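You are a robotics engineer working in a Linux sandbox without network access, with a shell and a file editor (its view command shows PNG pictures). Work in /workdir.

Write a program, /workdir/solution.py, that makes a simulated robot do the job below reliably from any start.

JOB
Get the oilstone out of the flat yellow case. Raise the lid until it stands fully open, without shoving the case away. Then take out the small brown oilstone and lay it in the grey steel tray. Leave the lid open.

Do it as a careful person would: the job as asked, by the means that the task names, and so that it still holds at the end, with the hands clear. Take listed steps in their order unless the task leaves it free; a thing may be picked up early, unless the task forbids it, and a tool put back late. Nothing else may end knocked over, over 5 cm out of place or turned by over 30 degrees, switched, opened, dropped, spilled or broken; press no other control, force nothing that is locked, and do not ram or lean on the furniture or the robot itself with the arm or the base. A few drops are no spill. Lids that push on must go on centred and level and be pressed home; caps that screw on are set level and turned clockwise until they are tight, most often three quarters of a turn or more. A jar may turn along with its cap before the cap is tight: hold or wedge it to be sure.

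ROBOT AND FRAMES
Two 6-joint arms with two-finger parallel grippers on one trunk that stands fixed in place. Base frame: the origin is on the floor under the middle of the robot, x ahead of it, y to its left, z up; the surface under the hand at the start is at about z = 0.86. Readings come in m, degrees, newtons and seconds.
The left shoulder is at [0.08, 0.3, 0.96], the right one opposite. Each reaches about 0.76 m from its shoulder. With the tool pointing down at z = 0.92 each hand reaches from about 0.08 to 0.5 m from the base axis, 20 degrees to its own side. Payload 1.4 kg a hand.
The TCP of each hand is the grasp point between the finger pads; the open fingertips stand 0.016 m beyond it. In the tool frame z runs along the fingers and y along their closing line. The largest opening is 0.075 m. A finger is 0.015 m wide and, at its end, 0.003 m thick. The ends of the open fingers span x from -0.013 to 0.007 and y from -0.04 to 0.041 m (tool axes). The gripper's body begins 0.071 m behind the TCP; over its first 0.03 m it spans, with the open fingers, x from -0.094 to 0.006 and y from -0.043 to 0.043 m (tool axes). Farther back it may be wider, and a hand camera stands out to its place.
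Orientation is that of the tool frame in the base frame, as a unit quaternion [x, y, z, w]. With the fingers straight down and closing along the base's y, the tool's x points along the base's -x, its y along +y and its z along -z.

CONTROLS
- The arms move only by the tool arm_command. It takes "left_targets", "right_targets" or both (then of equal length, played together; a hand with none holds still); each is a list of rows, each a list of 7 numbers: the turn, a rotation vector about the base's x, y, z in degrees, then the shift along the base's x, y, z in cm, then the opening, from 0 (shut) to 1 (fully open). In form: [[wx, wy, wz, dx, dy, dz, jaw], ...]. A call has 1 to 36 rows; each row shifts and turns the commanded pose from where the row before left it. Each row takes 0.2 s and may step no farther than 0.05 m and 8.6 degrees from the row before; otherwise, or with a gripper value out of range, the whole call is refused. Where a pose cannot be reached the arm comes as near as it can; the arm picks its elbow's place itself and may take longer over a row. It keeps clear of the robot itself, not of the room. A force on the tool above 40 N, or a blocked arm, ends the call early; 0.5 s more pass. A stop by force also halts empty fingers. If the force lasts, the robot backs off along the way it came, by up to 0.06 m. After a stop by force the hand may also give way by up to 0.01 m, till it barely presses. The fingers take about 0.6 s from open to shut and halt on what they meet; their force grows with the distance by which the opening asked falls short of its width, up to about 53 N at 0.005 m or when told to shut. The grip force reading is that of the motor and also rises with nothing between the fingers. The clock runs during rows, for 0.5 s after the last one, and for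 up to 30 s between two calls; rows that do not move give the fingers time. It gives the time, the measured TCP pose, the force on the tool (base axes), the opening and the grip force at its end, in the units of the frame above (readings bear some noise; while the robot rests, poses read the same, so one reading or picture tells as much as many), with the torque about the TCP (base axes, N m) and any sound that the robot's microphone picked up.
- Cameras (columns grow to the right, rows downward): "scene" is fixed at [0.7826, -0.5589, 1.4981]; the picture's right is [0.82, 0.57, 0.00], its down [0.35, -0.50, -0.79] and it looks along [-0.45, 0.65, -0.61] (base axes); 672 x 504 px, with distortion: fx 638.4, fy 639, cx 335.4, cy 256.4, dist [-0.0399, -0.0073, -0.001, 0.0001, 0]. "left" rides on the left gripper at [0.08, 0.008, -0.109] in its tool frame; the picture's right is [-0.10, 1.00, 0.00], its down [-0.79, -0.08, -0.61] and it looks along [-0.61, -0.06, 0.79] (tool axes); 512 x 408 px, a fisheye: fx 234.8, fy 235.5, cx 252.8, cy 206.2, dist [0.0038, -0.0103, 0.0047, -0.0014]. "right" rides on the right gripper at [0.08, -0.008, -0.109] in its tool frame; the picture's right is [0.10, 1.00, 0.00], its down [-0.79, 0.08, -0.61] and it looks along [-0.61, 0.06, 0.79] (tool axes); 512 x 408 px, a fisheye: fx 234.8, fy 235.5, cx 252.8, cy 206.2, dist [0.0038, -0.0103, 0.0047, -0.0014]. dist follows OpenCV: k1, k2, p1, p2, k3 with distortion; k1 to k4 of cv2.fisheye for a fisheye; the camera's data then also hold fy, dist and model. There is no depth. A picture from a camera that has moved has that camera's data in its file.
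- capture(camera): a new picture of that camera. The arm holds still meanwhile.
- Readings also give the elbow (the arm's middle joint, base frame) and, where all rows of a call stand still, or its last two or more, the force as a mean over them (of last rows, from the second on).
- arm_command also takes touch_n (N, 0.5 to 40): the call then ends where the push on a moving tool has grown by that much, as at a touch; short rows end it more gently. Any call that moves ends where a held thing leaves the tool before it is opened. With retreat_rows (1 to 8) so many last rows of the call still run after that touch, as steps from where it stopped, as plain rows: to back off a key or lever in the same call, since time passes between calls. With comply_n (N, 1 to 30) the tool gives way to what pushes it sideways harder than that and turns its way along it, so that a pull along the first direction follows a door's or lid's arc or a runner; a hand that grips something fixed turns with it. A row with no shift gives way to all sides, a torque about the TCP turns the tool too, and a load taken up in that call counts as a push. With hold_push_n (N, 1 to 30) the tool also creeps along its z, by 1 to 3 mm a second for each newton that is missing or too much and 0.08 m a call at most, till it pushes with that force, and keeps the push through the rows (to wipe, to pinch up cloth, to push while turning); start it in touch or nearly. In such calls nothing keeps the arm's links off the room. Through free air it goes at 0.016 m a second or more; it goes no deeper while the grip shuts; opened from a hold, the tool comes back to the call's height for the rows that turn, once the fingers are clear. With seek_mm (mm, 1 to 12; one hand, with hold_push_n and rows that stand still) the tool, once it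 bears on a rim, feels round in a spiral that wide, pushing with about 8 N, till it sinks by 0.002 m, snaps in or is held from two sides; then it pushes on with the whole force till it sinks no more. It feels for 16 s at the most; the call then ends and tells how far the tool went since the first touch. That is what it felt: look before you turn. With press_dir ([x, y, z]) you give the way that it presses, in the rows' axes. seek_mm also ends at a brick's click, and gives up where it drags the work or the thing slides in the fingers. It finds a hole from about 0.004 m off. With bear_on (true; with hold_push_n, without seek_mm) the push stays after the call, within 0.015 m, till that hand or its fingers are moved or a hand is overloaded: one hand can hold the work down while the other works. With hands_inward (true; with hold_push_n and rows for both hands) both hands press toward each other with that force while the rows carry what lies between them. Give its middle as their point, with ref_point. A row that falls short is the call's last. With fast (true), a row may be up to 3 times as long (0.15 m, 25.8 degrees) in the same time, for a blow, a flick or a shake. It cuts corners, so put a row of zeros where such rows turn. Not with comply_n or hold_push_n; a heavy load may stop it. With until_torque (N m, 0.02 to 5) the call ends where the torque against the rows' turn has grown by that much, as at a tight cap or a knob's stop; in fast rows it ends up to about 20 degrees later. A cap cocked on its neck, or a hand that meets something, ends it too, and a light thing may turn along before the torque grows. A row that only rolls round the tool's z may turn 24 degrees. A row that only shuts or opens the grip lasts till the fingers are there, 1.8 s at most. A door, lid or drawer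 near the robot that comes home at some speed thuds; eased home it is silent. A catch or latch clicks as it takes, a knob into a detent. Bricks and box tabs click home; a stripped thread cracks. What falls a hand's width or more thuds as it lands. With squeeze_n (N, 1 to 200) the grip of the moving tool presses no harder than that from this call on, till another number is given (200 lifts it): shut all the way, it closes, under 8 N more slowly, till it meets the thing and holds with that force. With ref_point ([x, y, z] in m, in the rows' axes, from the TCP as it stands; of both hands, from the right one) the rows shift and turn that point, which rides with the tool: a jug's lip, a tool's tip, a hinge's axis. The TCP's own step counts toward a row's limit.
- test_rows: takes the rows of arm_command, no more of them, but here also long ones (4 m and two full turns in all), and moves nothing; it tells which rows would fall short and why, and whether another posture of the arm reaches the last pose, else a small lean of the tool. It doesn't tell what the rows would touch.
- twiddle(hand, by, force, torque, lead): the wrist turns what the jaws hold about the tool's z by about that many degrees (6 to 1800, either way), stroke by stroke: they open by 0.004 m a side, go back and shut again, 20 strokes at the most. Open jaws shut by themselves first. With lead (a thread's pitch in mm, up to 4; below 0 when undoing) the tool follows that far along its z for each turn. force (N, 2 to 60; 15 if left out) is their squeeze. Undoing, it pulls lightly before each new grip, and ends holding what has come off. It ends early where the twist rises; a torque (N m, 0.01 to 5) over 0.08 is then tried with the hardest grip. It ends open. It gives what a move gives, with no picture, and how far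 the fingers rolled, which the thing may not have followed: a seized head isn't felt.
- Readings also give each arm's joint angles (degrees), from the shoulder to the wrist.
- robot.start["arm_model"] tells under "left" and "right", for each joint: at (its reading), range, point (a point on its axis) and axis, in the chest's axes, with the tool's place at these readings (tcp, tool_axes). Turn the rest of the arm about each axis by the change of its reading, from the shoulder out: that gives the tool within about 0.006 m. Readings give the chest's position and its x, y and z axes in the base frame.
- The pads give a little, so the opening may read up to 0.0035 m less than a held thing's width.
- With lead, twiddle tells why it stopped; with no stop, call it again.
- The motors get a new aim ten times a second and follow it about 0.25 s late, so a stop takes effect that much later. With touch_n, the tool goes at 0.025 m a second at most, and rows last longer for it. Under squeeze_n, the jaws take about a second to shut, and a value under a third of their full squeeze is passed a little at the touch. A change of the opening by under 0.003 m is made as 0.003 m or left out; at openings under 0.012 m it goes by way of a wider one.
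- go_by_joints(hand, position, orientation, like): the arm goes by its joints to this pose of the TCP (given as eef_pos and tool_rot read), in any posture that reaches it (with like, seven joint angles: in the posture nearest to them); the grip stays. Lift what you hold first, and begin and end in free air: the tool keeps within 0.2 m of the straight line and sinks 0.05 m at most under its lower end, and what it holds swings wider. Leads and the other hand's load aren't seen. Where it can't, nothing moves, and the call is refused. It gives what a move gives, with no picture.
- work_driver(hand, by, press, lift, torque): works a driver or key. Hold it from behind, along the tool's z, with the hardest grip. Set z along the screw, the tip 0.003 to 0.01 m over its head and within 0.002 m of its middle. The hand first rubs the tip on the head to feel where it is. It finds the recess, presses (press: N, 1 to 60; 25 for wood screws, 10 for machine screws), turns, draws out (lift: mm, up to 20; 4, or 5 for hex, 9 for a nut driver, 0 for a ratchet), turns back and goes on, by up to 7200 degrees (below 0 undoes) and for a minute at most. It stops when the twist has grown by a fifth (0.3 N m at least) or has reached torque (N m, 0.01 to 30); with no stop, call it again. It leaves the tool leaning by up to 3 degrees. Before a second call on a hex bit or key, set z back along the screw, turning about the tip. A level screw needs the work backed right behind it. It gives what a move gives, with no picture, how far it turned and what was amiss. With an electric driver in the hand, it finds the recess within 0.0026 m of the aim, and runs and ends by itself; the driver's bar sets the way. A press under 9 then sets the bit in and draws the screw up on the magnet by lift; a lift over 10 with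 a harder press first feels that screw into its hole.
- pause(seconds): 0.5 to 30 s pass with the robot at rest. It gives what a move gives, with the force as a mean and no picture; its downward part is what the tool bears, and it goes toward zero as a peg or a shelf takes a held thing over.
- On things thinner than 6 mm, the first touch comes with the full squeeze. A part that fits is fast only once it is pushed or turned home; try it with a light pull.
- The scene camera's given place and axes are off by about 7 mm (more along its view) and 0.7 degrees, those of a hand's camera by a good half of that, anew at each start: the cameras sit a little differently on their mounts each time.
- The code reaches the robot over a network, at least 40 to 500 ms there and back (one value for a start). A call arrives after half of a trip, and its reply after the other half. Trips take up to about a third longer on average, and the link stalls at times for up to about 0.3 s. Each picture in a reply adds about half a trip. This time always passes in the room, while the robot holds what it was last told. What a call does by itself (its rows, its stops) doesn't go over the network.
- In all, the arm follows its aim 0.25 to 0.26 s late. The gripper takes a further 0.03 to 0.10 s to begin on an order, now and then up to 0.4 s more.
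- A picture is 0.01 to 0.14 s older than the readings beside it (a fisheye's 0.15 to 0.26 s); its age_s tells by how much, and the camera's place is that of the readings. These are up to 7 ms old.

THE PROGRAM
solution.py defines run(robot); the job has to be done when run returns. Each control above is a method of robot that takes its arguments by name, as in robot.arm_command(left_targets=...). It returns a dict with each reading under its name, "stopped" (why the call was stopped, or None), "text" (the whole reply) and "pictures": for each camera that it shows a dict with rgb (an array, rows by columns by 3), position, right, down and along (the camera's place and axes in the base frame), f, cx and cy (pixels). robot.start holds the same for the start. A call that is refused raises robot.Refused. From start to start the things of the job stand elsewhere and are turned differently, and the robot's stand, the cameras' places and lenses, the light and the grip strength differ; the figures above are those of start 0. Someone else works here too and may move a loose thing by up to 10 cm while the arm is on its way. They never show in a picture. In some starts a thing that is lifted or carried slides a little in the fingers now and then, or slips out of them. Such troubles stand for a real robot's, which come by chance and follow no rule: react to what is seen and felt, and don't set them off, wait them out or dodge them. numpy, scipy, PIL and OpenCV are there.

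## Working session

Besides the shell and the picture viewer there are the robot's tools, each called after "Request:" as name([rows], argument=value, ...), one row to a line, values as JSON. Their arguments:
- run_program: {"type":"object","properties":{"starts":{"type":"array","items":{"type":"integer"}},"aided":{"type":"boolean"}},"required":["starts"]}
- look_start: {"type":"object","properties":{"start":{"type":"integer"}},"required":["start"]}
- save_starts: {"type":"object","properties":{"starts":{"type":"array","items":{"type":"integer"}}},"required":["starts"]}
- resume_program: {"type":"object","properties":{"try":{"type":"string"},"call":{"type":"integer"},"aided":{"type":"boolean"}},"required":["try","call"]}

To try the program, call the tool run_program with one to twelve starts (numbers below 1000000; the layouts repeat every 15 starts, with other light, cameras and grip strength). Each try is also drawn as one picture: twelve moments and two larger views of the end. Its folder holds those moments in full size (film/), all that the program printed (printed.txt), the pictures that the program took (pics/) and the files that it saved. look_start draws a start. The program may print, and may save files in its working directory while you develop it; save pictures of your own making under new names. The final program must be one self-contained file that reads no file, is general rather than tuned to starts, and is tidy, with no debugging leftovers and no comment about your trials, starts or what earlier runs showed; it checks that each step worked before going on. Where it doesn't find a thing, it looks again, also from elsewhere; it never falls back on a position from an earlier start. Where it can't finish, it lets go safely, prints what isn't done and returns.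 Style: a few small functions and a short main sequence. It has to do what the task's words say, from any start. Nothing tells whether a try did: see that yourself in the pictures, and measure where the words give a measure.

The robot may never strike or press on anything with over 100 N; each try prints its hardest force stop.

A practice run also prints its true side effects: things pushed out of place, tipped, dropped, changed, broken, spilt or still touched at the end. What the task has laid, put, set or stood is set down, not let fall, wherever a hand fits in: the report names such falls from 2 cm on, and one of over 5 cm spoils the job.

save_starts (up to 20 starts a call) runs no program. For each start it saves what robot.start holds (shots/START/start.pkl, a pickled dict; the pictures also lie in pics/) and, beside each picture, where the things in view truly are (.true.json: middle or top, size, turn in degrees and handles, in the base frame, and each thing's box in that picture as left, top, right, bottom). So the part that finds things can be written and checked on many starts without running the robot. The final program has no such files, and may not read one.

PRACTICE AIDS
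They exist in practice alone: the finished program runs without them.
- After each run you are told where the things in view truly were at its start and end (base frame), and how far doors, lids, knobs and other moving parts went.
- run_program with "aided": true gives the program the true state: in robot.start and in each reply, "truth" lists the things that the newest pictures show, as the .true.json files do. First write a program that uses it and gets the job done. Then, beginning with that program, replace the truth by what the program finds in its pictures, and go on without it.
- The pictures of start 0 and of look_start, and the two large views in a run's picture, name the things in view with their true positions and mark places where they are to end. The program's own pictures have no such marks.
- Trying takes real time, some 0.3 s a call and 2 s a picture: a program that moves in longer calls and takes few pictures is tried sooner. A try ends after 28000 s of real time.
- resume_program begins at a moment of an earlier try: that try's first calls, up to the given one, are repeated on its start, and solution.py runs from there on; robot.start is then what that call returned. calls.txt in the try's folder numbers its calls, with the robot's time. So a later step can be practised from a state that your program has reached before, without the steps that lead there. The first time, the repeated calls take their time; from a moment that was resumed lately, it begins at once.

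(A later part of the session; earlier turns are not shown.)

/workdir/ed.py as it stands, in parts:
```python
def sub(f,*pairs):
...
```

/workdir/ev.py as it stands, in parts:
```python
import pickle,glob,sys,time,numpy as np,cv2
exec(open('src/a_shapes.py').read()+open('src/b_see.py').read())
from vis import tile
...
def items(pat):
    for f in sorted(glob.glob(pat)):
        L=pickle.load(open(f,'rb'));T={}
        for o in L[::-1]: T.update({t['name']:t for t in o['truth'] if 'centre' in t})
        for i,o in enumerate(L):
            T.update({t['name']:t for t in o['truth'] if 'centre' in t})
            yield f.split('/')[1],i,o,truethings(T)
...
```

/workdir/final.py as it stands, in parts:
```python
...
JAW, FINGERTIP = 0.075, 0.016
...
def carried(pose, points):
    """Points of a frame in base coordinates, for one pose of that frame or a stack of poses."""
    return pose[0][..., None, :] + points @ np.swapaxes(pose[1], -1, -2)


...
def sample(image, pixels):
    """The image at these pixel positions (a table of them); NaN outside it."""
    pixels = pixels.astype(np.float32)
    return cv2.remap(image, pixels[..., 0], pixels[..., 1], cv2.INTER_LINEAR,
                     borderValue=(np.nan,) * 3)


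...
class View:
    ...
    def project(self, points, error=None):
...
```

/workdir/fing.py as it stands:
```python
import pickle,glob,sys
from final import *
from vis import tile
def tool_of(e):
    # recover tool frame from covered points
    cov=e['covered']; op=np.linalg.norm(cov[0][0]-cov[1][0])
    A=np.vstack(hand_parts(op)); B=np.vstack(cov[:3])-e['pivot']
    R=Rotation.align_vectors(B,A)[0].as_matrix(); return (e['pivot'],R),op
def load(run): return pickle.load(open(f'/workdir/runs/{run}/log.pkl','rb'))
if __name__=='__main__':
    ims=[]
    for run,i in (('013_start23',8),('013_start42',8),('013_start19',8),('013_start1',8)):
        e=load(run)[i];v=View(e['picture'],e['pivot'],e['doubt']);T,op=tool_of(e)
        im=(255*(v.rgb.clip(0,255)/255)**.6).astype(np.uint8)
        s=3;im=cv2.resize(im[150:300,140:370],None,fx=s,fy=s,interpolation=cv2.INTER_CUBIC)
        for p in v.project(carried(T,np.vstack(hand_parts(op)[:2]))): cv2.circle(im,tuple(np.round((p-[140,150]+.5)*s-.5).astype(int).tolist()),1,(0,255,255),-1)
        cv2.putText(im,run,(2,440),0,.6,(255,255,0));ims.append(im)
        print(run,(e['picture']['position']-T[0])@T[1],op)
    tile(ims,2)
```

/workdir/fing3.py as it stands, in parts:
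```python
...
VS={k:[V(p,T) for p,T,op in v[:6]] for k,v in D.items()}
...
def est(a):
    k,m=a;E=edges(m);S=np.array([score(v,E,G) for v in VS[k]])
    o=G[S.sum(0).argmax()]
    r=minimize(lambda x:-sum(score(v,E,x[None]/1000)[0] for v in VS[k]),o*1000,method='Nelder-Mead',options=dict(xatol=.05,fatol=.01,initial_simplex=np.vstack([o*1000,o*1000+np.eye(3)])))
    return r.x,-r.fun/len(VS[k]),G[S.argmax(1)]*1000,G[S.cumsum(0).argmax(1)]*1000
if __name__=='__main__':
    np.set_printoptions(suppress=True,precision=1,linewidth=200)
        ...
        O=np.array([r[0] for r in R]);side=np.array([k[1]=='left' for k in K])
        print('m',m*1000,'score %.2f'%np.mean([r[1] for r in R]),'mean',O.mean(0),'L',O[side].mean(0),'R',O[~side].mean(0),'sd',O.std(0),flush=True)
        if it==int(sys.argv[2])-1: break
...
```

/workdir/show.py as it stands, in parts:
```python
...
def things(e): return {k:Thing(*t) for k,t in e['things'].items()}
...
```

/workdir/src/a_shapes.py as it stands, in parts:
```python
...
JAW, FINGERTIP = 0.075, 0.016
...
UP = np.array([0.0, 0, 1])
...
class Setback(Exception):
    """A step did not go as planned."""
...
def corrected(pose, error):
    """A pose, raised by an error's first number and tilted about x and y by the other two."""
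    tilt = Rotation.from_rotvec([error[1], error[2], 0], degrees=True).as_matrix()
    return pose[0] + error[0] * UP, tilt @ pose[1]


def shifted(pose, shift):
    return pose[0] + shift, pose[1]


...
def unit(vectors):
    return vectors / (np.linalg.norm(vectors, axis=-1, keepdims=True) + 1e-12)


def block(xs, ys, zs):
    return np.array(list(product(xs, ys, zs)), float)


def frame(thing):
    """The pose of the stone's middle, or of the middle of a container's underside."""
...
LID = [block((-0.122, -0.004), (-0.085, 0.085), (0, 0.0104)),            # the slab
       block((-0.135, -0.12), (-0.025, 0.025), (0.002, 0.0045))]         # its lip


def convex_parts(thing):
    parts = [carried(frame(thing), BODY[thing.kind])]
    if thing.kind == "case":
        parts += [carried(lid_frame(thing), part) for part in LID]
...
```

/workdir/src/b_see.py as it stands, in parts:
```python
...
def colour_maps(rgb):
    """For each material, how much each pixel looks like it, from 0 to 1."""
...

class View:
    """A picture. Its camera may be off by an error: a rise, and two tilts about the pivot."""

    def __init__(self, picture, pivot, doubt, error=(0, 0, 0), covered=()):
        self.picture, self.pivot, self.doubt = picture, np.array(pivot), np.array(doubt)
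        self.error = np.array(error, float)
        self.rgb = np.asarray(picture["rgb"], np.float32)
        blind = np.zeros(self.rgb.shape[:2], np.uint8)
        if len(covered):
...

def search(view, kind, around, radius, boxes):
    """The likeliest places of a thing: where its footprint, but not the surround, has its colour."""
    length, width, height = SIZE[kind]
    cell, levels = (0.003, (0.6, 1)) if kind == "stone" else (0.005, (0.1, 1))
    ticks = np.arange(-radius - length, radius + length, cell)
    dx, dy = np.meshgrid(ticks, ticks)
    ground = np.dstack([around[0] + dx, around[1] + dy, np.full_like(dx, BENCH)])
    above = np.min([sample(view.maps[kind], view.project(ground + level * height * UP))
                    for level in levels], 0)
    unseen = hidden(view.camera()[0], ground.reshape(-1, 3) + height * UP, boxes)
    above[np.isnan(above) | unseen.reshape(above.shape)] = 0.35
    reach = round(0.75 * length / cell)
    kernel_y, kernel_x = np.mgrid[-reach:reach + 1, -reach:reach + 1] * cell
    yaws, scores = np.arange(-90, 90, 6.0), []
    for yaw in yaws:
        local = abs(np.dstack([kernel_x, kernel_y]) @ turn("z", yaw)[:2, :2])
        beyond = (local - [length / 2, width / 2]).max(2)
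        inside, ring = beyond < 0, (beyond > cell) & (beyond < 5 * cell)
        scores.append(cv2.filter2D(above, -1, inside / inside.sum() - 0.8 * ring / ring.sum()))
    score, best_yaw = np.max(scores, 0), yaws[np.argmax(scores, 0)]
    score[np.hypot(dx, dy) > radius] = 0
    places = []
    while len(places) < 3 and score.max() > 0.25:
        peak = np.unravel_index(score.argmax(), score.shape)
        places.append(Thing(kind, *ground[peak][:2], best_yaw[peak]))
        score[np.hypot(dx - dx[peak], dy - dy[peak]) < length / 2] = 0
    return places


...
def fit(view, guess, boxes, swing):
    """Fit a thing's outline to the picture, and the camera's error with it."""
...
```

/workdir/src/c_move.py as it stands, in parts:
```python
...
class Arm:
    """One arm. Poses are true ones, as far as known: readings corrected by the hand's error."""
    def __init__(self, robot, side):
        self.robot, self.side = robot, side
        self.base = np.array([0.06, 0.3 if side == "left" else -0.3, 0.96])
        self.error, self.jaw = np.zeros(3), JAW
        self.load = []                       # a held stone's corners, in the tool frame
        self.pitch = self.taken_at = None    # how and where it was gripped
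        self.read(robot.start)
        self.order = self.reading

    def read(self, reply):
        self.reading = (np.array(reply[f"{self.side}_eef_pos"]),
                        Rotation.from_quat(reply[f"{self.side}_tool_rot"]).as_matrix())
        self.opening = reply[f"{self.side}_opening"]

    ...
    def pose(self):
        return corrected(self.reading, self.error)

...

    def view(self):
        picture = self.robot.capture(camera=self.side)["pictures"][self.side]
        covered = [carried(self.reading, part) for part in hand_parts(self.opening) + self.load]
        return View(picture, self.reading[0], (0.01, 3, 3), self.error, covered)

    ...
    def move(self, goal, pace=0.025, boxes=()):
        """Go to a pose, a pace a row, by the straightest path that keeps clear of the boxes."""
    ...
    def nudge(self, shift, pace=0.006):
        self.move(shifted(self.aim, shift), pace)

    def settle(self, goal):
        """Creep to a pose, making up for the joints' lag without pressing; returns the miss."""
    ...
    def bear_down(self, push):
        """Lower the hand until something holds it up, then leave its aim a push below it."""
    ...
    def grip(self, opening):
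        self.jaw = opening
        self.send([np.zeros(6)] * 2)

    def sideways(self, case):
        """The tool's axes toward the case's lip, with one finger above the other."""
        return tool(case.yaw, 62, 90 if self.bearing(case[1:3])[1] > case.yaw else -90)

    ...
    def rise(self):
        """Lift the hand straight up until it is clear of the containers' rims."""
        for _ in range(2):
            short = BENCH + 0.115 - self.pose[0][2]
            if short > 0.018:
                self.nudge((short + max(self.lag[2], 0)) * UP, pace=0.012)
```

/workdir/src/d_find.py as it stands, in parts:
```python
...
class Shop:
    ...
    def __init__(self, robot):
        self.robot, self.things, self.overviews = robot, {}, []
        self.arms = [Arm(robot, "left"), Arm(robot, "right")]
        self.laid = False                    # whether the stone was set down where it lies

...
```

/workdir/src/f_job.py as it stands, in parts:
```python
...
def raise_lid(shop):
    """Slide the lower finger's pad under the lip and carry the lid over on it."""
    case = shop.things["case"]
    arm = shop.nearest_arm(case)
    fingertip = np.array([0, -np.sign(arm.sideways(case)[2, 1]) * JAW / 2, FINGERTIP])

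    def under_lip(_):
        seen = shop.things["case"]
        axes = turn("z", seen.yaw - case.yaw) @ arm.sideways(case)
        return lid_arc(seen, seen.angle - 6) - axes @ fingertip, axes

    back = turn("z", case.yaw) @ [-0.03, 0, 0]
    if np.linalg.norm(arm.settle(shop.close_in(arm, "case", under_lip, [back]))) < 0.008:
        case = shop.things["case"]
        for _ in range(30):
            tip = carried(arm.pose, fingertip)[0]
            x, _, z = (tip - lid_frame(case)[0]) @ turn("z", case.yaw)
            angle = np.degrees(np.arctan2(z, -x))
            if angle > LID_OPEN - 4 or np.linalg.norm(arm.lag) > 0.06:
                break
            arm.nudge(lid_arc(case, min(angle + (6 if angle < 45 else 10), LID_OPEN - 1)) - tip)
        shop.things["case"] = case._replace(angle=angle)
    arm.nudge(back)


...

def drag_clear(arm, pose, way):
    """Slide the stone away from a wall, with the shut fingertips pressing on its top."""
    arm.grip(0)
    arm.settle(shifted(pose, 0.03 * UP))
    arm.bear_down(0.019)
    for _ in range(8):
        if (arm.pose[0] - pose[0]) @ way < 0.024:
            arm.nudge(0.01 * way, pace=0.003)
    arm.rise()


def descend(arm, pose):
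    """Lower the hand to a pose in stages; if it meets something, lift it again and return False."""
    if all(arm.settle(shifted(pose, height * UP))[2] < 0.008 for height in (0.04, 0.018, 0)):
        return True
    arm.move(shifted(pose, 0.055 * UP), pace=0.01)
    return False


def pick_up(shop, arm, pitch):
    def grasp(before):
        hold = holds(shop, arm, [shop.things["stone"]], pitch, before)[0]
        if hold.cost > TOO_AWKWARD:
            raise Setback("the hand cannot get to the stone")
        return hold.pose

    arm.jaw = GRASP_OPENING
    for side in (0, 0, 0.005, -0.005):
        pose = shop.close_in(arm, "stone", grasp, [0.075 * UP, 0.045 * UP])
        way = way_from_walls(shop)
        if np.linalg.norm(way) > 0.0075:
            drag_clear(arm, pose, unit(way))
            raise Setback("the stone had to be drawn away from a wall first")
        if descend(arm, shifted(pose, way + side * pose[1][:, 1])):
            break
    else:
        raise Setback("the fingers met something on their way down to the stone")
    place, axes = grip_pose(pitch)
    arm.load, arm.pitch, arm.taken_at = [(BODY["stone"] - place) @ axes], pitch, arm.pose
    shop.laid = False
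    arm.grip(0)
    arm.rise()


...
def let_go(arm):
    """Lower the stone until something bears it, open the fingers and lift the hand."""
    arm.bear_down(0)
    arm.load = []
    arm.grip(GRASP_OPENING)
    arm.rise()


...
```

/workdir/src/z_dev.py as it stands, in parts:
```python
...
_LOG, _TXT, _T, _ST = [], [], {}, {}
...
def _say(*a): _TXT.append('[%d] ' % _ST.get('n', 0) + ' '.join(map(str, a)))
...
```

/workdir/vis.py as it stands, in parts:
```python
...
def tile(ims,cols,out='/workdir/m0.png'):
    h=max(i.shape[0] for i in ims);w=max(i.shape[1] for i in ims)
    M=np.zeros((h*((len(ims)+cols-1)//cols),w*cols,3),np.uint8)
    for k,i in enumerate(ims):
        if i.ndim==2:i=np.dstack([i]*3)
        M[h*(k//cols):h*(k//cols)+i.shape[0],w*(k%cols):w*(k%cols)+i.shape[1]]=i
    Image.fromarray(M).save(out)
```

View /workdir/m0.png

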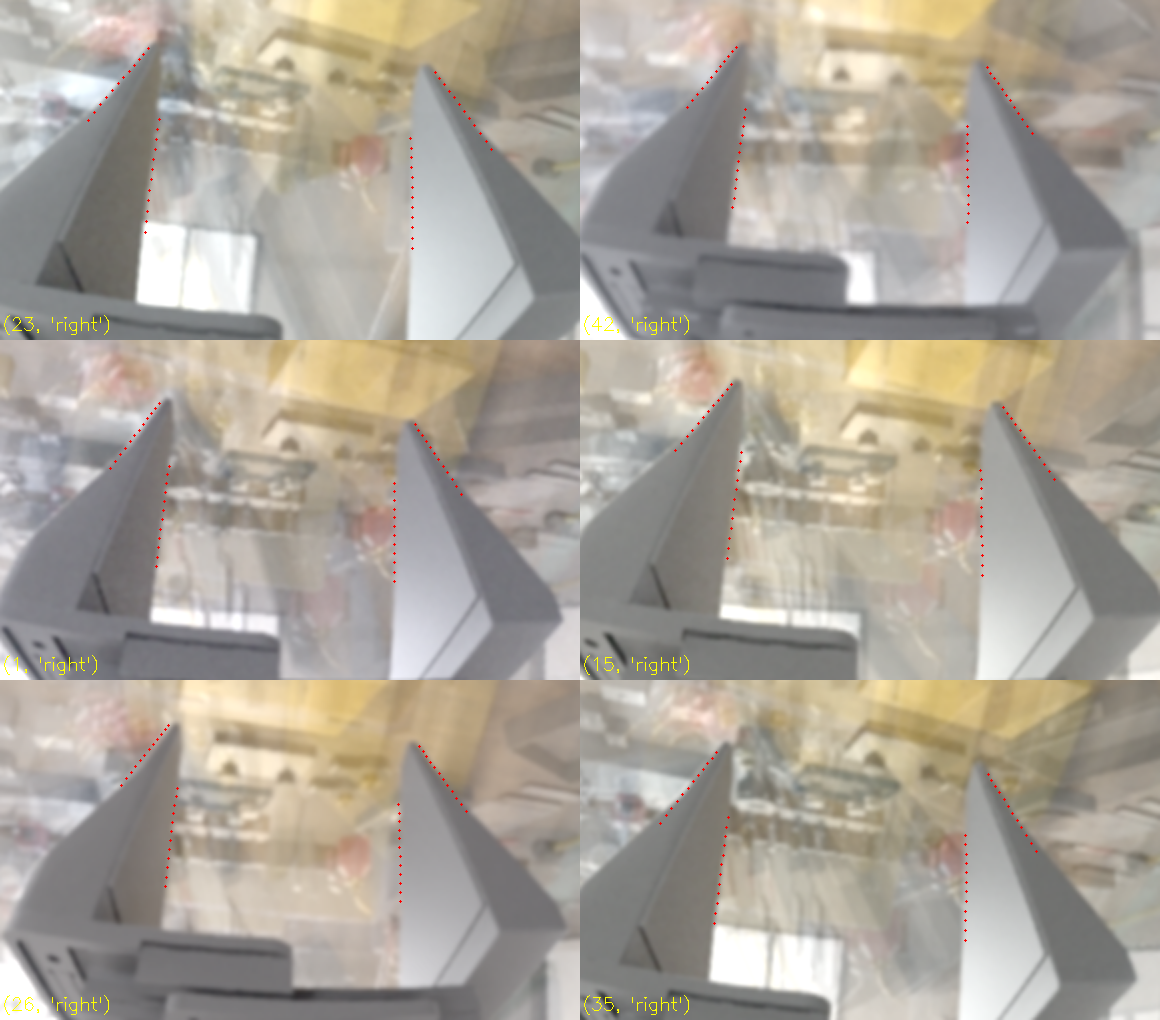

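```bash
cd /workdir && cat > fing5.py <<'E'
from fing3 import *
m0,R=pickle.load(open('fing3.pkl','rb'));K=sorted(D)
np.set_printoptions(suppress=True,precision=1,linewidth=200)
O={k:R[k][0] for k in K}
# mean contrast in the finger's own planes
zs=np.arange(.022,-.075,-.0005);ys=np.arange(-.006,.03,.0002);xs=np.arange(.012,-.09,-.0005)
ims=[]
for sg in (1,-1):
  for which in 'oi':
    Z,U=np.meshgrid(zs,ys if which=='o' else xs,indexing='ij')
    P=np.dstack([0*Z+.006,sg*(JAW/2+U),Z]) if which=='o' else np.dstack([U,0*Z+sg*JAW/2,Z])
    C=0
    for k in K:
        for v in VS[k]:
            s=[sample(v.rgb,v.project(carried(v.T,P+[0,d,0])-v.ax@O[k]/1000)) for d in(-.0007,.0007)]
            C=C+np.sqrt(np.linalg.norm(np.nan_to_num(s[0]-s[1]),axis=2))
    ims.append(cv2.resize((255*C/C.max()).astype(np.uint8),(380,388)))
    if which=='o': print(sg,[(round(1000*z),round(1000*ys[c.argmax()],1)) for z,c in list(zip(zs,C))[12::12]])
tile(ims,4)
E
python fing5.py | sed 's/np.float64//g'
```

```text
1 [(16, (2.8)), (10, (3.0)), (4, (4.0)), (-2, (5.2)), (-8, (6.2)), (-14, (8.0)), (-20, (10.4)), (-26, (13.0)), (-32, (15.4)), (-38, (18.0)), (-44, (20.4)), (-50, (2.8)), (-56, (4.6)), (-62, (22.8)), (-68, (22.6)), (-74, (4.4))]
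-1 [(16, (2.6)), (10, (3.0)), (4, (4.0)), (-2, (5.0)), (-8, (6.2)), (-14, (8.0)), (-20, (10.6)), (-26, (13.2)), (-32, (15.4)), (-38, (18.0)), (-44, (20.4)), (-50, (22.4)), (-56, (23.4)), (-62, (22.6)), (-68, (22.2)), (-74, (14.8))]
```

View /workdir/m0.png

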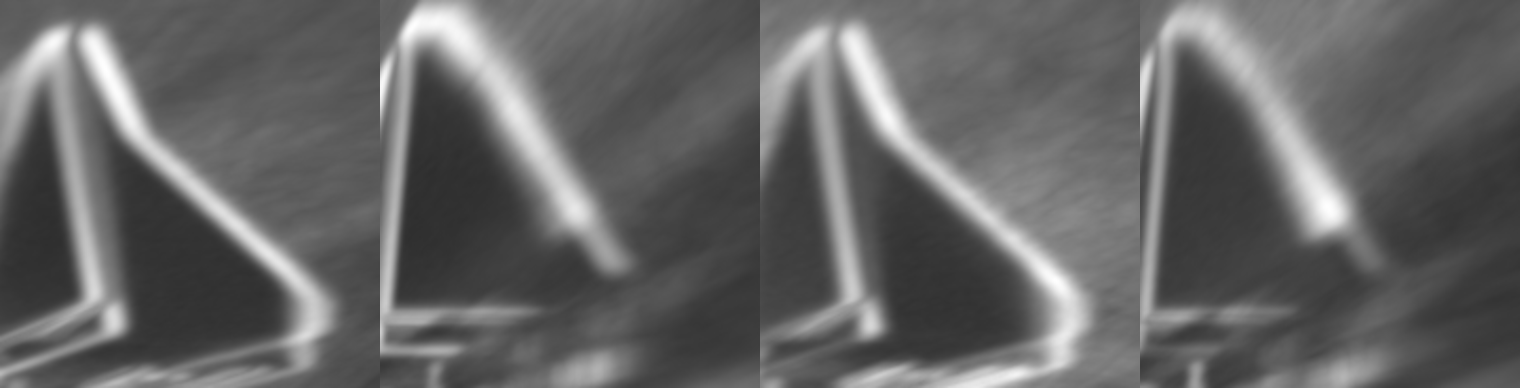

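```bash
cd /workdir && cat > fing6.py <<'E'
from fing3 import *
m0,R0=pickle.load(open('fing3.pkl','rb'));K=sorted(D)
np.set_printoptions(suppress=True,precision=1,linewidth=200)
def edges(m):
    e=np.linspace([(m[0],0,.004),(.006,m[2],.012),(.006,m[3],-.012)],[(m[1],0,-.026),(.006,m[3],-.012),(.006,m[4],-.046)],8,axis=1)+[0,JAW/2,0]
    return np.vstack([e,e*[1,-1,1]])
def score(v,E,offs,mode):
    s=[sample(v.rgb,v.project(carried(v.T,E.reshape(-1,3)+[0,d,0])-(offs@v.ax.T)[:,None])) for d in(-.001,.001)]
    c=np.linalg.norm((s[0]-s[1]).reshape(len(offs),6,-1,3).mean(2),axis=2)
    return {'sqrt':np.sqrt(c),'tanh':np.tanh(c),'sat':c/(c+1),'log':np.log(c+.2)}[mode].sum(1)
def est(a):
    k,m,mode,full=a;E=edges(m);o=R0[k][0]/1000;S=np.zeros((1,1))
    if full: S=np.array([score(v,E,G,mode) for v in VS[k]]);o=G[S.sum(0).argmax()]
    r=minimize(lambda x:-sum(score(v,E,x[None]/1000,mode)[0] for v in VS[k]),o*1000,method='Nelder-Mead',options=dict(xatol=.05,fatol=.01,initial_simplex=np.vstack([o*1000,o*1000+np.eye(3)])))
    return r.x,-r.fun/len(VS[k]),G[S.argmax(1)]*1000,G[S.cumsum(0).argmax(1)]*1000
if __name__=='__main__':
    m=np.array([-17,-36.5,2.6,7,21.3])/1000
    for it in range(4):
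        with Pool() as P: R=P.map(est,[(k,m,'sqrt',0) for k in K])
        O=np.array([r[0] for r in R]);print('m',m*1000,'score %.2f'%np.mean([r[1] for r in R]),'mean',O.mean(0),'sd',O.std(0),flush=True)
        O=O-O.mean(0)*[0,1,1]
        m=minimize(lambda x:-sum(score(v,edges(x/1000),o[None]/1000,'sqrt')[0] for k,o in zip(K,O) for v in VS[k][:3]),m*1000,method='Nelder-Mead',options=dict(xatol=.05,fatol=.5,initial_simplex=np.vstack([m*1000,m*1000+np.diag([2,2,.5,.5,.5])]))).x/1000
    print(m*1000)
    for mode in ('sqrt','sat','log'):
        with Pool() as P: R=P.map(est,[(k,m,mode,1) for k in K])
        O=np.array([r[0] for r in R]);print(mode,O.mean(0),O.std(0))
        d=np.vstack([r[2]-r[0] for r in R]);print(' single',np.sqrt((d**2).mean(0)),(np.linalg.norm(d,axis=1)>4).mean())
        for n in range(3):
            d=np.array([r[3][min(n,len(r[3])-1)]-r[0] for r in R]);print(' first',n+1,'rms',np.sqrt((d**2).mean(0)),'max',abs(d).max(0))
    pickle.dump((m,dict(zip(K,R))),open('fing6.pkl','wb'))
E
time python fing6.py
```

```text
m [-17.  -36.5   2.6   7.   21.3] score 10.02 mean [ 1.  -0.9  2.1] sd [2.9 2.6 4.7]
m [-16.7 -35.    2.8   7.   21.2] score 9.98 mean [ 1.  -0.6  1.4] sd [2.9 2.7 4.6]
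m [-16.6 -35.5   2.8   7.   21.2] score 10.00 mean [ 1.  -0.6  1.5] sd [2.9 2.7 4.6]
m [-16.7 -35.4   2.8   7.   21.2] score 9.99 mean [ 1.  -0.6  1.4] sd [2.9 2.7 4.6]
[-16.6 -35.4   2.8   7.   21.2]
sqrt [ 1.  -0.6  1.4] [2.9 2.7 4.8]
 single [0.7 0.9 2.7] 0.08734939759036145
 first 1 rms [0.4 0.7 1.7] max [1.1 2.8 7.5]
 first 2 rms [0.4 0.6 1.4] max [1.1 2.4 5.1]
 first 3 rms [0.4 0.6 1.5] max [1.1 2.1 4.9]
sat [ 1.  -0.5  1.1] [2.9 2.7 4.8]
 single [1.  1.  3.6] 0.12349397590361445
 first 1 rms [0.4 0.9 2.2] max [1.1 3.2 8.2]
 first 2 rms [0.4 0.6 1.7] max [1.1 2.4 4.9]
 first 3 rms [0.3 0.5 1.1] max [1.1 1.4 2.9]
log [ 1.  -0.4  1. ] [2.9 2.7 4.8]
 single [0.9 1.  3.4] 0.08734939759036145
 first 1 rms [0.4 0.9 2. ] max [1.  3.2 6.8]
 first 2 rms [0.4 0.5 1.4] max [1.  2.4 5. ]
 first 3 rms [0.3 0.6 1.4] max [0.7 1.6 3.6]
real	1m15.454s
user	1m46.142s
sys	0m24.003s
```

```bash
cd /workdir && cat > fing7.py <<'E'
from fing6 import *
m,R=pickle.load(open('fing6.pkl','rb'))
def score(v,E,offs,h,bl):
    im=cv2.GaussianBlur(np.sqrt(np.float32(v.picture['rgb'])),(0,0),bl)
    s=[sample(im,v.project(carried(v.T,E.reshape(-1,3)+[0,d,0])-(offs@v.ax.T)[:,None])) for d in(-h,h)]
    c=np.linalg.norm((s[0]-s[1]).reshape(len(offs),6,-1,3).mean(2),axis=2)
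    return np.log(c+.2).sum(1)
def est(a):
    k,h,bl=a;S=np.array([score(v,edges(m),G,h,bl) for v in VS[k][:4]]).cumsum(0);out=[]
    for n in (1,8,20):
        out.append([G[np.argsort(S[min(i,len(S)-1)])[-n:]].mean(0)*1000-R[k][0] for i in range(4)])
    return out
if __name__=='__main__':
    for h,bl in((.001,1),(.001,1.5),(.0005,1.2)):
        with Pool() as P: d=np.array(P.map(est,[(k,h,bl) for k in K]))
        for j in range(3): print(h,bl,j,*[f'{np.sqrt((d[:,j,i]**2).mean(0))}{abs(d[:,j,i]).max(0)}' for i in (0,2,3)])
E
time python fing7.py; awk -F'[][]' '$2>=40 && $2<=106' runs/013_start42/log.txt | sed 's/slack [0-9.]* //; s/case([^)]*) stone/stone/' | grep -v "see.*tray\|see.* case" | cut -c1-150
```

```text
0.001 1 0 [0.4 0.9 2. ][1.  3.2 6.8] [0.3 0.6 1.4][0.7 1.6 3.6] [0.3 0.5 1.1][0.6 2.1 3.4]
0.001 1 1 [0.3 0.7 1.7][1.5 1.9 6.4] [0.2 0.5 1.1][0.5 1.  2.8] [0.2 0.4 1. ][0.5 1.4 2.8]
0.001 1 2 [0.3 0.7 1.8][1.2 2.  4.6] [0.2 0.5 1.3][0.6 1.4 4.2] [0.2 0.5 1.1][0.6 1.4 3.1]
0.001 1.5 0 [0.4 1.  2.5][1.  3.4 7.9] [0.3 0.6 1.5][0.6 2.1 4. ] [0.3 0.5 1.1][0.6 2.1 3.4]
0.001 1.5 1 [0.3 0.7 1.5][1.  1.8 3.9] [0.2 0.5 1.2][0.5 1.2 2.9] [0.2 0.5 1.1][0.7 1.4 2.9]
0.001 1.5 2 [0.3 0.8 2. ][0.9 2.2 6.2] [0.2 0.5 1.4][0.6 1.4 4.2] [0.2 0.5 1.2][0.6 1.4 3.1]
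0.0005 1.2 0 [0.4 0.8 2. ][1.  2.9 7.8] [0.3 0.5 1.2][0.7 1.6 3.6] [0.3 0.6 1.2][0.6 2.1 4.4]
0.0005 1.2 1 [0.3 0.6 1.4][0.7 1.3 4. ] [0.2 0.4 1.1][0.5 1.2 2.9] [0.2 0.4 1. ][0.5 1.4 2.9]
0.0005 1.2 2 [0.4 0.8 2. ][1.7 2.2 4.9] [0.2 0.5 1.3][0.6 1.4 4.2] [0.2 0.5 1.1][0.6 1.4 3.1]
[40]    r 16 pose [ 0.489 -0.203  0.142] [-25.  -0.   0.] lag [-0.  0.  2.] open 0.0749 stone(0.488 -0.223 -91 a0 r0.004)
[41] see#12  stone(0.501 -0.223 -87 a0 r0.004) true stone(0.488 -0.223 -91 a0 r0.004) err [ 6.3  4.4 -1. ] [0.68, 0.47, 0.46, 0.19, 0.08]
[41] >> choose_grip
[41] >> pick_up right 36
[42]    r 16 pose [ 0.503 -0.227  0.105] [-6. 35. 83.] lag [2. 2. 3.] open 0.0480 stone(0.488 -0.223 -91 a0 r0.004)
[43] see#14  stone(0.493 -0.208 -85 a0 r0.004) true stone(0.488 -0.223 -91 a0 r0.004) err [10.3  2.5  1.9] [0.78, 0.78, 0.78, 0.46, 0.38]
[44]    r 2 pose [ 0.495 -0.215  0.068] [-4. 35. 82.] lag [ 1. -1. -4.] open 0.0480 stone(0.488 -0.223 -91 a0 r0.004)
[45] see#17  stone(0.492 -0.199 -86 a0 r0.004) true stone(0.488 -0.223 -91 a0 r0.004) err [9.7 2.2 3.3] [0.76, 0.76, 0.76, 0.44, 0.34]
[45] >> drag_clear right
[46]    r 2 pose [ 0.495 -0.215  0.068] [-3. 35. 82.] lag [ 1. -1. -4.] open 0.0000 stone(0.488 -0.223 -91 a0 r0.004)
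[47]    r 3 pose [ 0.494 -0.206  0.059] [-5. 35. 80.] lag [ 1. -1. -3.] open 0.0000 stone(0.488 -0.223 -91 a0 r0.004)
[48]    r 3 pose [ 0.493 -0.206  0.052] [-5. 35. 80.] lag [ 1. -1. -2.] open 0.0000 stone(0.488 -0.223 -91 a0 r0.004)
[49]    r 3 pose [ 0.494 -0.206  0.051] [-5. 35. 80.] lag [ 1. -1.  5.] open 0.0000 stone(0.488 -0.223 -91 a0 r0.004)
[50]    r 3 pose [ 0.494 -0.206  0.051] [-6. 35. 80.] lag [ 1. -1. 13.] open 0.0000 stone(0.488 -0.223 -91 a0 r0.004)
[51]    r 2 pose [ 0.494 -0.206  0.05 ] [-7. 36. 80.] lag [ 2. -1. 19.] open 0.0000 stone(0.488 -0.223 -91 a0 r0.004)
[52]    r 4 pose [ 0.495 -0.205  0.05 ] [-6. 36. 79.] lag [-7. -1. 18.] open 0.0000 stone(0.488 -0.223 -91 a0 r0.004)
[53]    r 4 pose [ 0.505 -0.203  0.05 ] [-6. 36. 79.] lag [-7.  0. 18.] open 0.0000 stone(0.492 -0.221 -92 a1 r0.004)
[54]    r 4 pose [ 0.521 -0.202  0.032] [-6. 36. 80.] lag [-1.  1.  1.] open 0.0000 stone(0.491 -0.221 -93 a0 r0.004)
[55]    r 7 pose [ 0.523 -0.201  0.119] [-6. 36. 80.] lag [1. 2. 4.] open 0.0000 stone(0.491 -0.221 -93 a0 r0.004)
[55] !! Setback pick_up the stone had to be drawn away from a wall first
[56]    r 16 pose [ 0.446 -0.21   0.139] [-24.   0.   0.] lag [ 2.  1. -1.] open 0.0746 stone(0.491 -0.221 -93 a0 r0.004)
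[57] see#20  stone(0.506 -0.217 -89 a0 r0.004) true stone(0.491 -0.221 -93 a0 r0.004) err [ 8.5  4.  -0.3] [0.66, 0.66, 0.45, 0.26]
[57] >> choose_grip
[57] >> pick_up right 36
[58]    r 16 pose [ 0.506 -0.222  0.106] [-7. 35. 79.] lag [0. 1. 4.] open 0.0474 stone(0.491 -0.221 -93 a0 r0.004)
[59] see#22  stone(0.499 -0.211 -87 a0 r0.004) true stone(0.491 -0.221 -93 a0 r0.004) err [7.7 2.5 2. ] [0.77, 0.77, 0.77]
[60]    r 2 pose [ 0.5   -0.217  0.068] [-5. 35. 80.] lag [ 1. -0. -4.] open 0.0474 stone(0.491 -0.221 -93 a0 r0.004)
[61] see#24  stone(0.497 -0.199 -88 a0 r0.004) true stone(0.491 -0.221 -93 a0 r0.004) err [9.1 2.6 3.8] [0.77, 0.76, 0.76]
[61] >> drag_clear right
[62]    r 2 pose [ 0.5   -0.217  0.07 ] [-3. 36. 80.] lag [ 1. -0. -3.] open 0.0000 stone(0.491 -0.221 -93 a0 r0.004)
[63]    r 3 pose [ 0.498 -0.206  0.058] [-6. 36. 78.] lag [ 2. -1. -3.] open 0.0000 stone(0.491 -0.221 -93 a0 r0.004)
[64]    r 1 pose [ 0.498 -0.205  0.057] [-6. 36. 78.] lag [ 2. -0. -4.] open 0.0000 stone(0.491 -0.221 -93 a0 r0.004)
[65]    r 3 pose [ 0.497 -0.205  0.051] [-6. 36. 78.] lag [ 1. -0. -2.] open 0.0000 stone(0.491 -0.221 -93 a0 r0.004)
[66]    r 3 pose [ 0.497 -0.205  0.051] [-7. 36. 78.] lag [ 2. -0.  6.] open 0.0000 stone(0.491 -0.221 -93 a0 r0.004)
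[67]    r 3 pose [ 0.497 -0.205  0.05 ] [-7. 36. 78.] lag [ 1. -0. 13.] open 0.0000 stone(0.491 -0.221 -93 a0 r0.004)
[68]    r 1 pose [ 0.497 -0.205  0.05 ] [-8. 36. 78.] lag [ 1. -0. 19.] open 0.0000 stone(0.491 -0.221 -93 a0 r0.004)
[69]    r 4 pose [ 0.498 -0.205  0.05 ] [-7. 36. 77.] lag [-7. -0. 18.] open 0.0000 stone(0.491 -0.221 -93 a0 r0.004)
[70]    r 4 pose [ 0.508 -0.203  0.05 ] [-7. 36. 77.] lag [-7.  1. 18.] open 0.0000 stone(0.496 -0.219 -93 a1 r0.004)
[71]    r 4 pose [ 0.524 -0.203  0.033] [-7. 36. 78.] lag [-1.  1.  2.] open 0.0000 stone(0.496 -0.219 -94 a0 r0.004)
[72]    r 7 pose [ 0.526 -0.202  0.119] [-7. 36. 78.] lag [1. 1. 4.] open 0.0000 stone(0.496 -0.219 -94 a0 r0.004)
[72] !! Setback pick_up the stone had to be drawn away from a wall first
[73]    r 15 pose [ 0.449 -0.21   0.139] [-24.   0.   0.] lag [ 1.  1. -1.] open 0.0749 stone(0.496 -0.219 -94 a0 r0.004)
[74] see#27  stone(0.512 -0.215 -90 a0 r0.004) true stone(0.496 -0.219 -94 a0 r0.004) err [ 7.3  4.1 -0.8] [0.67, 0.67, 0.67, 0.48, 0.48]
[74] >> choose_grip
[74] >> pick_up right 30
[75]    r 19 pose [ 0.511 -0.207  0.102] [  -5.  -30. -103.] lag [-0.  2. -0.] open 0.0480 stone(0.496 -0.219 -94 a0 r0.004)
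[76] see#29  stone(0.494 -0.223 -89 a0 r0.004) true stone(0.496 -0.219 -94 a0 r0.004) err [ 8.   2.3 -2.3] [0.85, 0.85, 0.85, 0.83, 0.4]
[77]    r 2 pose [ 0.496 -0.213  0.099] [  -3.  -31. -102.] lag [ 2.  4. -3.] open 0.0480 stone(0.496 -0.219 -94 a0 r0.004)
[78] see#31  stone(0.493 -0.225 -89 a0 r0.004) true stone(0.496 -0.219 -94 a0 r0.004) err [ 5.5  2.1 -2.4] [0.84, 0.84, 0.84, 0.84, 0.57]
[79]    r 2 pose [ 0.492 -0.217  0.077] [   0.  -31. -101.] lag [-1.  2.  5.] open 0.0480 stone(0.496 -0.219 -94 a0 r0.004)
[80] see#33  stone(0.491 -0.224 -89 a0 r0.004) true stone(0.496 -0.219 -94 a0 r0.004) err [ 6.5  1.9 -2.3] [0.86, 0.86, 0.86, 0.65, 0.38]
[80] >> drag_clear right
[81]    r 2 pose [ 0.493 -0.216  0.078] [   0.  -30. -101.] lag [1. 3. 5.] open 0.0000 stone(0.496 -0.219 -94 a0 r0.004)
[82]    r 4 pose [ 0.491 -0.218  0.059] [   1.  -30. -101.] lag [0. 3. 5.] open 0.0000 stone(0.496 -0.219 -94 a0 r0.004)
[83]    r 3 pose [ 0.492 -0.218  0.054] [   1.  -31. -101.] lag [1. 3. 8.] open 0.0000 stone(0.496 -0.219 -94 a0 r0.004)
[84]    r 3 pose [ 0.492 -0.219  0.051] [   1.  -31. -101.] lag [ 1.  2. 13.] open 0.0000 stone(0.496 -0.219 -94 a0 r0.004)
[85]    r 3 pose [ 0.492 -0.218  0.05 ] [   0.  -30. -101.] lag [ 1.  3. 20.] open 0.0000 stone(0.496 -0.219 -94 a0 r0.004)
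[86]    r 1 pose [ 0.492 -0.219  0.05 ] [   0.  -30. -101.] lag [ 1.  2. 19.] open 0.0000 stone(0.496 -0.219 -94 a0 r0.004)
[87]    r 4 pose [ 0.493 -0.219  0.051] [   1.  -31. -100.] lag [-8.  2. 19.] open 0.0000 stone(0.496 -0.219 -94 a0 r0.004)
[88]    r 4 pose [ 0.498 -0.219  0.051] [   2.  -31. -100.] lag [-13.   2.  19.] open 0.0000 stone(0.497 -0.219 -94 a0 r0.004)
[89]    r 4 pose [ 0.52  -0.218  0.041] [   0.  -31. -100.] lag [-1.  2. 10.] open 0.0000 stone(0.497 -0.219 -93 a0 r0.004)
[90]    r 7 pose [ 0.52  -0.218  0.109] [  -7.  -30. -100.] lag [-1.  2. -6.] open 0.0000 stone(0.497 -0.219 -93 a0 r0.004)
[90] !! Setback pick_up the stone had to be drawn away from a wall first
[91]    r 18 pose [ 0.442 -0.23   0.139] [-24.  -0.  -1.] lag [ 0.  3. -1.] open 0.0749 stone(0.497 -0.219 -93 a0 r0.004)
[92] see#35  stone(0.508 -0.219 -88 a0 r0.004) true stone(0.497 -0.219 -93 a0 r0.004) err [ 6.6  2.8 -0.5] [0.67, 0.67, 0.67, 0.48, 0.45]
[92] >> choose_grip
[92] >> pick_up right 41
[93]    r 16 pose [ 0.508 -0.223  0.106] [-8. 40. 80.] lag [-1.  2.  4.] open 0.0480 stone(0.497 -0.219 -93 a0 r0.004)
[94] see#37  stone(0.503 -0.202 -89 a0 r0.004) true stone(0.497 -0.219 -93 a0 r0.004) err [8.1 3.  3.1] [0.78, 0.77, 0.77]
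[95]    r 2 pose [ 0.504 -0.205  0.07 ] [-9. 40. 75.] lag [ 1.  3. -2.] open 0.0480 stone(0.497 -0.219 -93 a0 r0.004)
[96] see#40  stone(0.504 -0.197 -89 a0 r0.004) true stone(0.497 -0.219 -93 a0 r0.004) err [7.2 3.  4.1] [0.76, 0.76, 0.76, 0.41, 0.28]
[97]    r 1 pose [ 0.508 -0.204  0.069] [-9. 40. 75.] lag [-0.  2. -1.] open 0.0480 stone(0.497 -0.219 -93 a0 r0.004)
[98]    r 1 pose [ 0.509 -0.204  0.068] [-9. 40. 75.] lag [-1.  1.  0.] open 0.0480 stone(0.497 -0.219 -93 a0 r0.004)
[99]    r 1 pose [ 0.508 -0.202  0.068] [-9. 40. 75.] lag [-2.  1.  1.] open 0.0480 stone(0.497 -0.219 -93 a0 r0.004)
[100]    r 1 pose [ 0.509 -0.203  0.068] [-9. 40. 75.] lag [-3.  1.  1.] open 0.0480 stone(0.497 -0.219 -93 a0 r0.004)
[101]    r 4 pose [ 0.514 -0.202  0.054] [-11.  40.  75.] lag [2. 2. 8.] open 0.0480 stone(0.497 -0.219 -93 a0 r0.004)
[102]    r 2 pose [ 0.511 -0.202  0.044] [-10.  40.  75.] lag [2. 2. 5.] open 0.0480 stone(0.497 -0.219 -93 a0 r0.004)
[103]    r 3 pose [ 0.511 -0.202  0.032] [-11.  40.  75.] lag [2. 3. 8.] open 0.0480 stone(0.497 -0.219 -93 a0 r0.004)
[104]    r 1 pose [ 0.511 -0.202  0.029] [-11.  40.  75.] lag [3. 3. 9.] open 0.0480 stone(0.497 -0.219 -94 a0 r0.004)
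[105]    r 2 pose [ 0.509 -0.202  0.027] [-10.  40.  75.] lag [1. 3. 7.] open 0.0246 stone(0.504 -0.219 -93 a1 r0.004)
[106]    r 8 pose [ 0.506 -0.202  0.107] [-8. 40. 75.] lag [-2.  2. -8.] open 0.0246 stone(0.502 -0.220 -93 a1 r0.083)
[106] >> set_down right
real	0m42.290s
user	0m59.147s
sys	0m18.898s
```

```bash
cd /workdir && cp -r src src_bak13 && cat src/y_drop.py && python - <<'E'
from ed import sub
sub('b_see.py',
('class View:','def search('),
'''def camera_axes(picture):
    return np.array([picture[name] for name in ("right", "down", "along")]).T


def through_lens(picture, points):
    """The pixels of points that are given in the camera's frame."""
    x, y, z = np.moveaxis(points, -1, 0)
    k = picture.get("dist", np.zeros(5))
    if picture.get("model") == "fisheye":
        radius = np.hypot(x, y) + 1e-12
        angle = np.arctan2(radius, z)
        scale = angle * np.polyval([*k[3::-1], 1], np.minimum(angle, 1.4) ** 2) / radius
        u, v = x * scale, y * scale
    else:
        x, y = x / np.maximum(z, 0.01), y / np.maximum(z, 0.01)
        r2 = np.minimum(x * x + y * y, 1)
        scale = np.polyval([k[4], k[1], k[0], 1], r2) + 2 * (k[2] * y + k[3] * x)
        u, v = x * scale + k[3] * r2, y * scale + k[2] * r2
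    focal = picture["f"], picture.get("fy", picture["f"])
    return np.stack([u, v], -1) * focal + [picture["cx"], picture["cy"]]


def finger_match(picture, hand):
    """For each possible shift of a hand's camera, how well the open fingers' edges then fit."""
    image = cv2.GaussianBlur(np.sqrt(np.float32(picture["rgb"])), (0, 0), 1.2)
    edges = np.vstack([FINGER_EDGES, FINGER_EDGES * [1, -1, 1]])
    sides = []
    for aside in (-0.0005, 0.0005):
        rays = carried(hand, edges.reshape(-1, 3) + [0, aside, 0]) - picture["position"]
        pixels = through_lens(picture, rays @ camera_axes(picture) - MOUNT_SHIFTS[:, None])
        sides.append(sample(image, pixels).reshape(-1, *edges.shape).mean(2))
    return np.log(np.nan_to_num(np.linalg.norm(sides[0] - sides[1], axis=2)) + 0.2).sum(1)


class View:
    """A picture. Its camera may be off by an error: a rise, and two tilts about the pivot."""

    def __init__(self, picture, pivot, doubt, error=(0, 0, 0), covered=()):
        self.picture, self.pivot, self.doubt = picture, np.array(pivot), np.array(doubt)
        self.error = np.array(error, float)
        self.rgb = np.asarray(picture["rgb"], np.float32)
        blind = np.zeros(self.rgb.shape[:2], np.uint8)
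        if len(covered):
            half = blind.shape[1] // 2
            blind = cv2.circle(blind + 1, (round(picture["cx"]), round(picture["cy"])), half, 0, -1)
            for part in covered:
                cv2.fillConvexPoly(blind, cv2.convexHull(np.int32(self.project(part, (0, 0, 0)))), 1)
            gripper = self.rgb[-100:, half - 50:half + 50].mean((0, 1)) + 3
            self.rgb = self.rgb * gripper.mean() / gripper      # the gripper is a neutral grey
        blind = cv2.dilate(blind, np.ones((11, 11), np.uint8)) > 0
        self.maps = {name: np.where(blind, np.float32(np.nan), likeness)
                     for name, likeness in colour_maps(self.rgb).items()}

    def camera(self, error=None):
        place, tilt = corrected((self.pivot, np.eye(3)), self.error if error is None else error)
        eye = place + tilt @ (self.picture["position"] - self.pivot)
        return eye, tilt @ camera_axes(self.picture)

    def project(self, points, error=None):
        eye, axes = self.camera(error)
        return through_lens(self.picture, (points - eye) @ axes)


''')
sub('a_shapes.py',
'''# its lip
''','''# its lip
FINGER_EDGES = [0, JAW / 2, 0] + np.linspace(                            # as its camera sees them
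    [(-0.0166, 0, 0.004), (0.006, 0.0028, 0.012), (0.006, 0.007, -0.012)],
    [(-0.0354, 0, -0.026), (0.006, 0.007, -0.012), (0.006, 0.0212, -0.046)], 8, axis=1)
MOUNT_SHIFTS = block(*np.outer((0.011, 0.011, 0.022), np.linspace(-1, 1, 23)))
''')
sub('c_move.py',
'''        self.read(robot.start)
''','''        self.match = 0                       # the evidence for each shift of the camera's mount
        self.read(robot.start)
''',
'''        covered = [carried''','''        if self.opening > JAW - 0.001:
            self.match += finger_match(picture, self.reading)
        shift = MOUNT_SHIFTS[np.argsort(self.match)[-8:]].mean(0)
        picture = picture | {"position": picture["position"] + camera_axes(picture) @ shift}
        covered = [carried''',
'''        self.match = 0                       # the evidence for each shift of the camera's mount
''','''        self.match = -np.linalg.norm(MOUNT_SHIFTS, axis=1)       # the evidence for each of them
''',
'''    def view(self):
''','''    def view(self):
        """A picture from the hand's camera, whose place on its mount is found from the fingers."""
''')
sub('d_find.py',
'''        self.laid = False ''','''        self.lifts = 0                       # how often a finger has gone for the lid
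        self.laid = False ''')
sub('f_job.py',
'''    """Slide the lower finger's pad under the lip and carry the lid over on it."""''',
'''    """Slide the lower finger's pad under the lip, deeper at each try, and carry the lid over."""''',
'''    fingertip = np.array([0, -np.sign(arm.sideways(case)[2, 1]) * JAW / 2, FINGERTIP])
''','''    lower = -np.sign(arm.sideways(case)[2, 1])
    fingertip = np.array([0, lower * JAW / 2, FINGERTIP - 0.003 * min(shop.lifts, 3)])
''',
'''        case = shop.things["case"]
        for _ in range(30):''','''        case = shop.things["case"]
        shop.lifts += 1
        for _ in range(30):''',
('def drag_clear','def descend'),
'''def drag_clear(arm, pose, way):
    """Slide the stone away from a wall, with the shut fingertips pressing on its edge."""
    start = shifted(pose, 2 * way - 0.0335 * unit(way))
    arm.grip(0)
    arm.settle(shifted(start, 0.04 * UP))
    arm.bear_down(0.012)
    for _ in range(8):
        if (arm.pose[0] - start[0]) @ unit(way) < 0.018:
            arm.nudge(0.007 * unit(way), pace=0.002)
    arm.rise()


''',
'''        if np.linalg.norm(way) > 0.0075:
            drag_clear(arm, pose, unit(way))''','''        if np.linalg.norm(way) > 0.008:
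            drag_clear(arm, pose, way)''')
E
cat >> src/z_dev.py <<'E'
_view = Arm.view
def _vw(self):
    v = _view(self)
    if self.opening > .07: _say('mount', self.side, np.round(1000 * MOUNT_SHIFTS[np.argsort(self.match)[-8:]].mean(0), 1))
    return v
Arm.view = _vw
E
cat > src/y_wall.py <<'E'

# ======== development hook: first lay the stone against a wall of the case
_sd = set_down
def set_down(shop, arm):
    if not _ST.get('walled'):
        _ST['walled'] = 1
        k = int(abs(shop.things['tray'].yaw)) % 3
        case = shop.things['case']; st = shop.things['stone']
        dx = (case.x + (-.047, -.043, .047)[k]) - st.x
        _say('HOOK wall', k)
        arm.move(shifted(arm.taken_at, .02 * UP), pace=.01); arm.settle(shifted(arm.taken_at, .006 * UP))
        arm.nudge(np.array([dx, 0, 0])); let_go(arm)
        raise Setback('hook')
    _sd(shop, arm)
E
./build.sh dev
```

```text
# dev: release the stone at an awkward place once, to practise the recovery
_LAY={0:((.52,-.15),(.526,.172)),1:((.52,-.15),(.546,.112)),2:((.52,-.15),(.498,.182)),3:((.47,-.2),(.536,.03)),4:((.52,-.15),(.481,.214)),5:((.47,-.15),(.513,.06)),6:((.52,-.25),(.494,0)),7:((.57,-.2),(.63,.16)),8:((.52,-.15),(.539,.17)),9:((.47,-.25),(.53,.076)),10:((.52,-.2),(.574,.124)),11:((.52,-.25),(.521,.162)),12:((.52,-.2),(.531,.03)),13:((.47,-.15),(.512,.113)),14:((.52,-.25),(.523,.118))}
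# container, offset in its frame, yaw in its frame
_DROP={0:('case',(0,.07),90),2:('case',(-.01,.10),110),11:('case',(-.035,.06),45),4:('case',(0,.098),0),
       6:('tray',(-.085,0),0),12:('tray',(0,0),0),9:('tray',(-.03,.08),100),5:('case',(0,.105),100),13:('tray',(.085,0),0),3:('case',(0,.09),120),
       14:('tray',(-.03,-.075),80),1:('case',(-.01,.12),130),7:('case',(-.02,.075),110),8:('case',(-.05,.03),110),10:('case',(-.065,.03),110)}
_sd = set_down
def set_down(shop, arm):
    if _ST.get('done'): return _sd(shop, arm)
    _ST['done'] = 1
    tr = _true(); k = min(_LAY, key=lambda k: np.hypot(*np.subtract(_LAY[k][1], tr['tray'][1:3])) + np.hypot(*np.subtract(_LAY[k][0], tr['case'][1:3])))
    kind, off, yaw = _DROP[k]; t = shop.things[kind]
    p = carried(frame(t), np.array([*off, 0]))[0]
    _say('>> DEV drop', k)
    things, shop.things = shop.things, {}
    h = holds(shop, arm, [Thing('stone', p[0], p[1], t.yaw + yaw, 0, .065)], arm.pitch)[0]
    shop.things = things
    arm.move(shifted(h.pose, .04 * UP)); arm.settle(h.pose)
    arm.load = []; arm.grip(0.05); arm.grip(0)
    raise Setback('dev')
926 final.py
```

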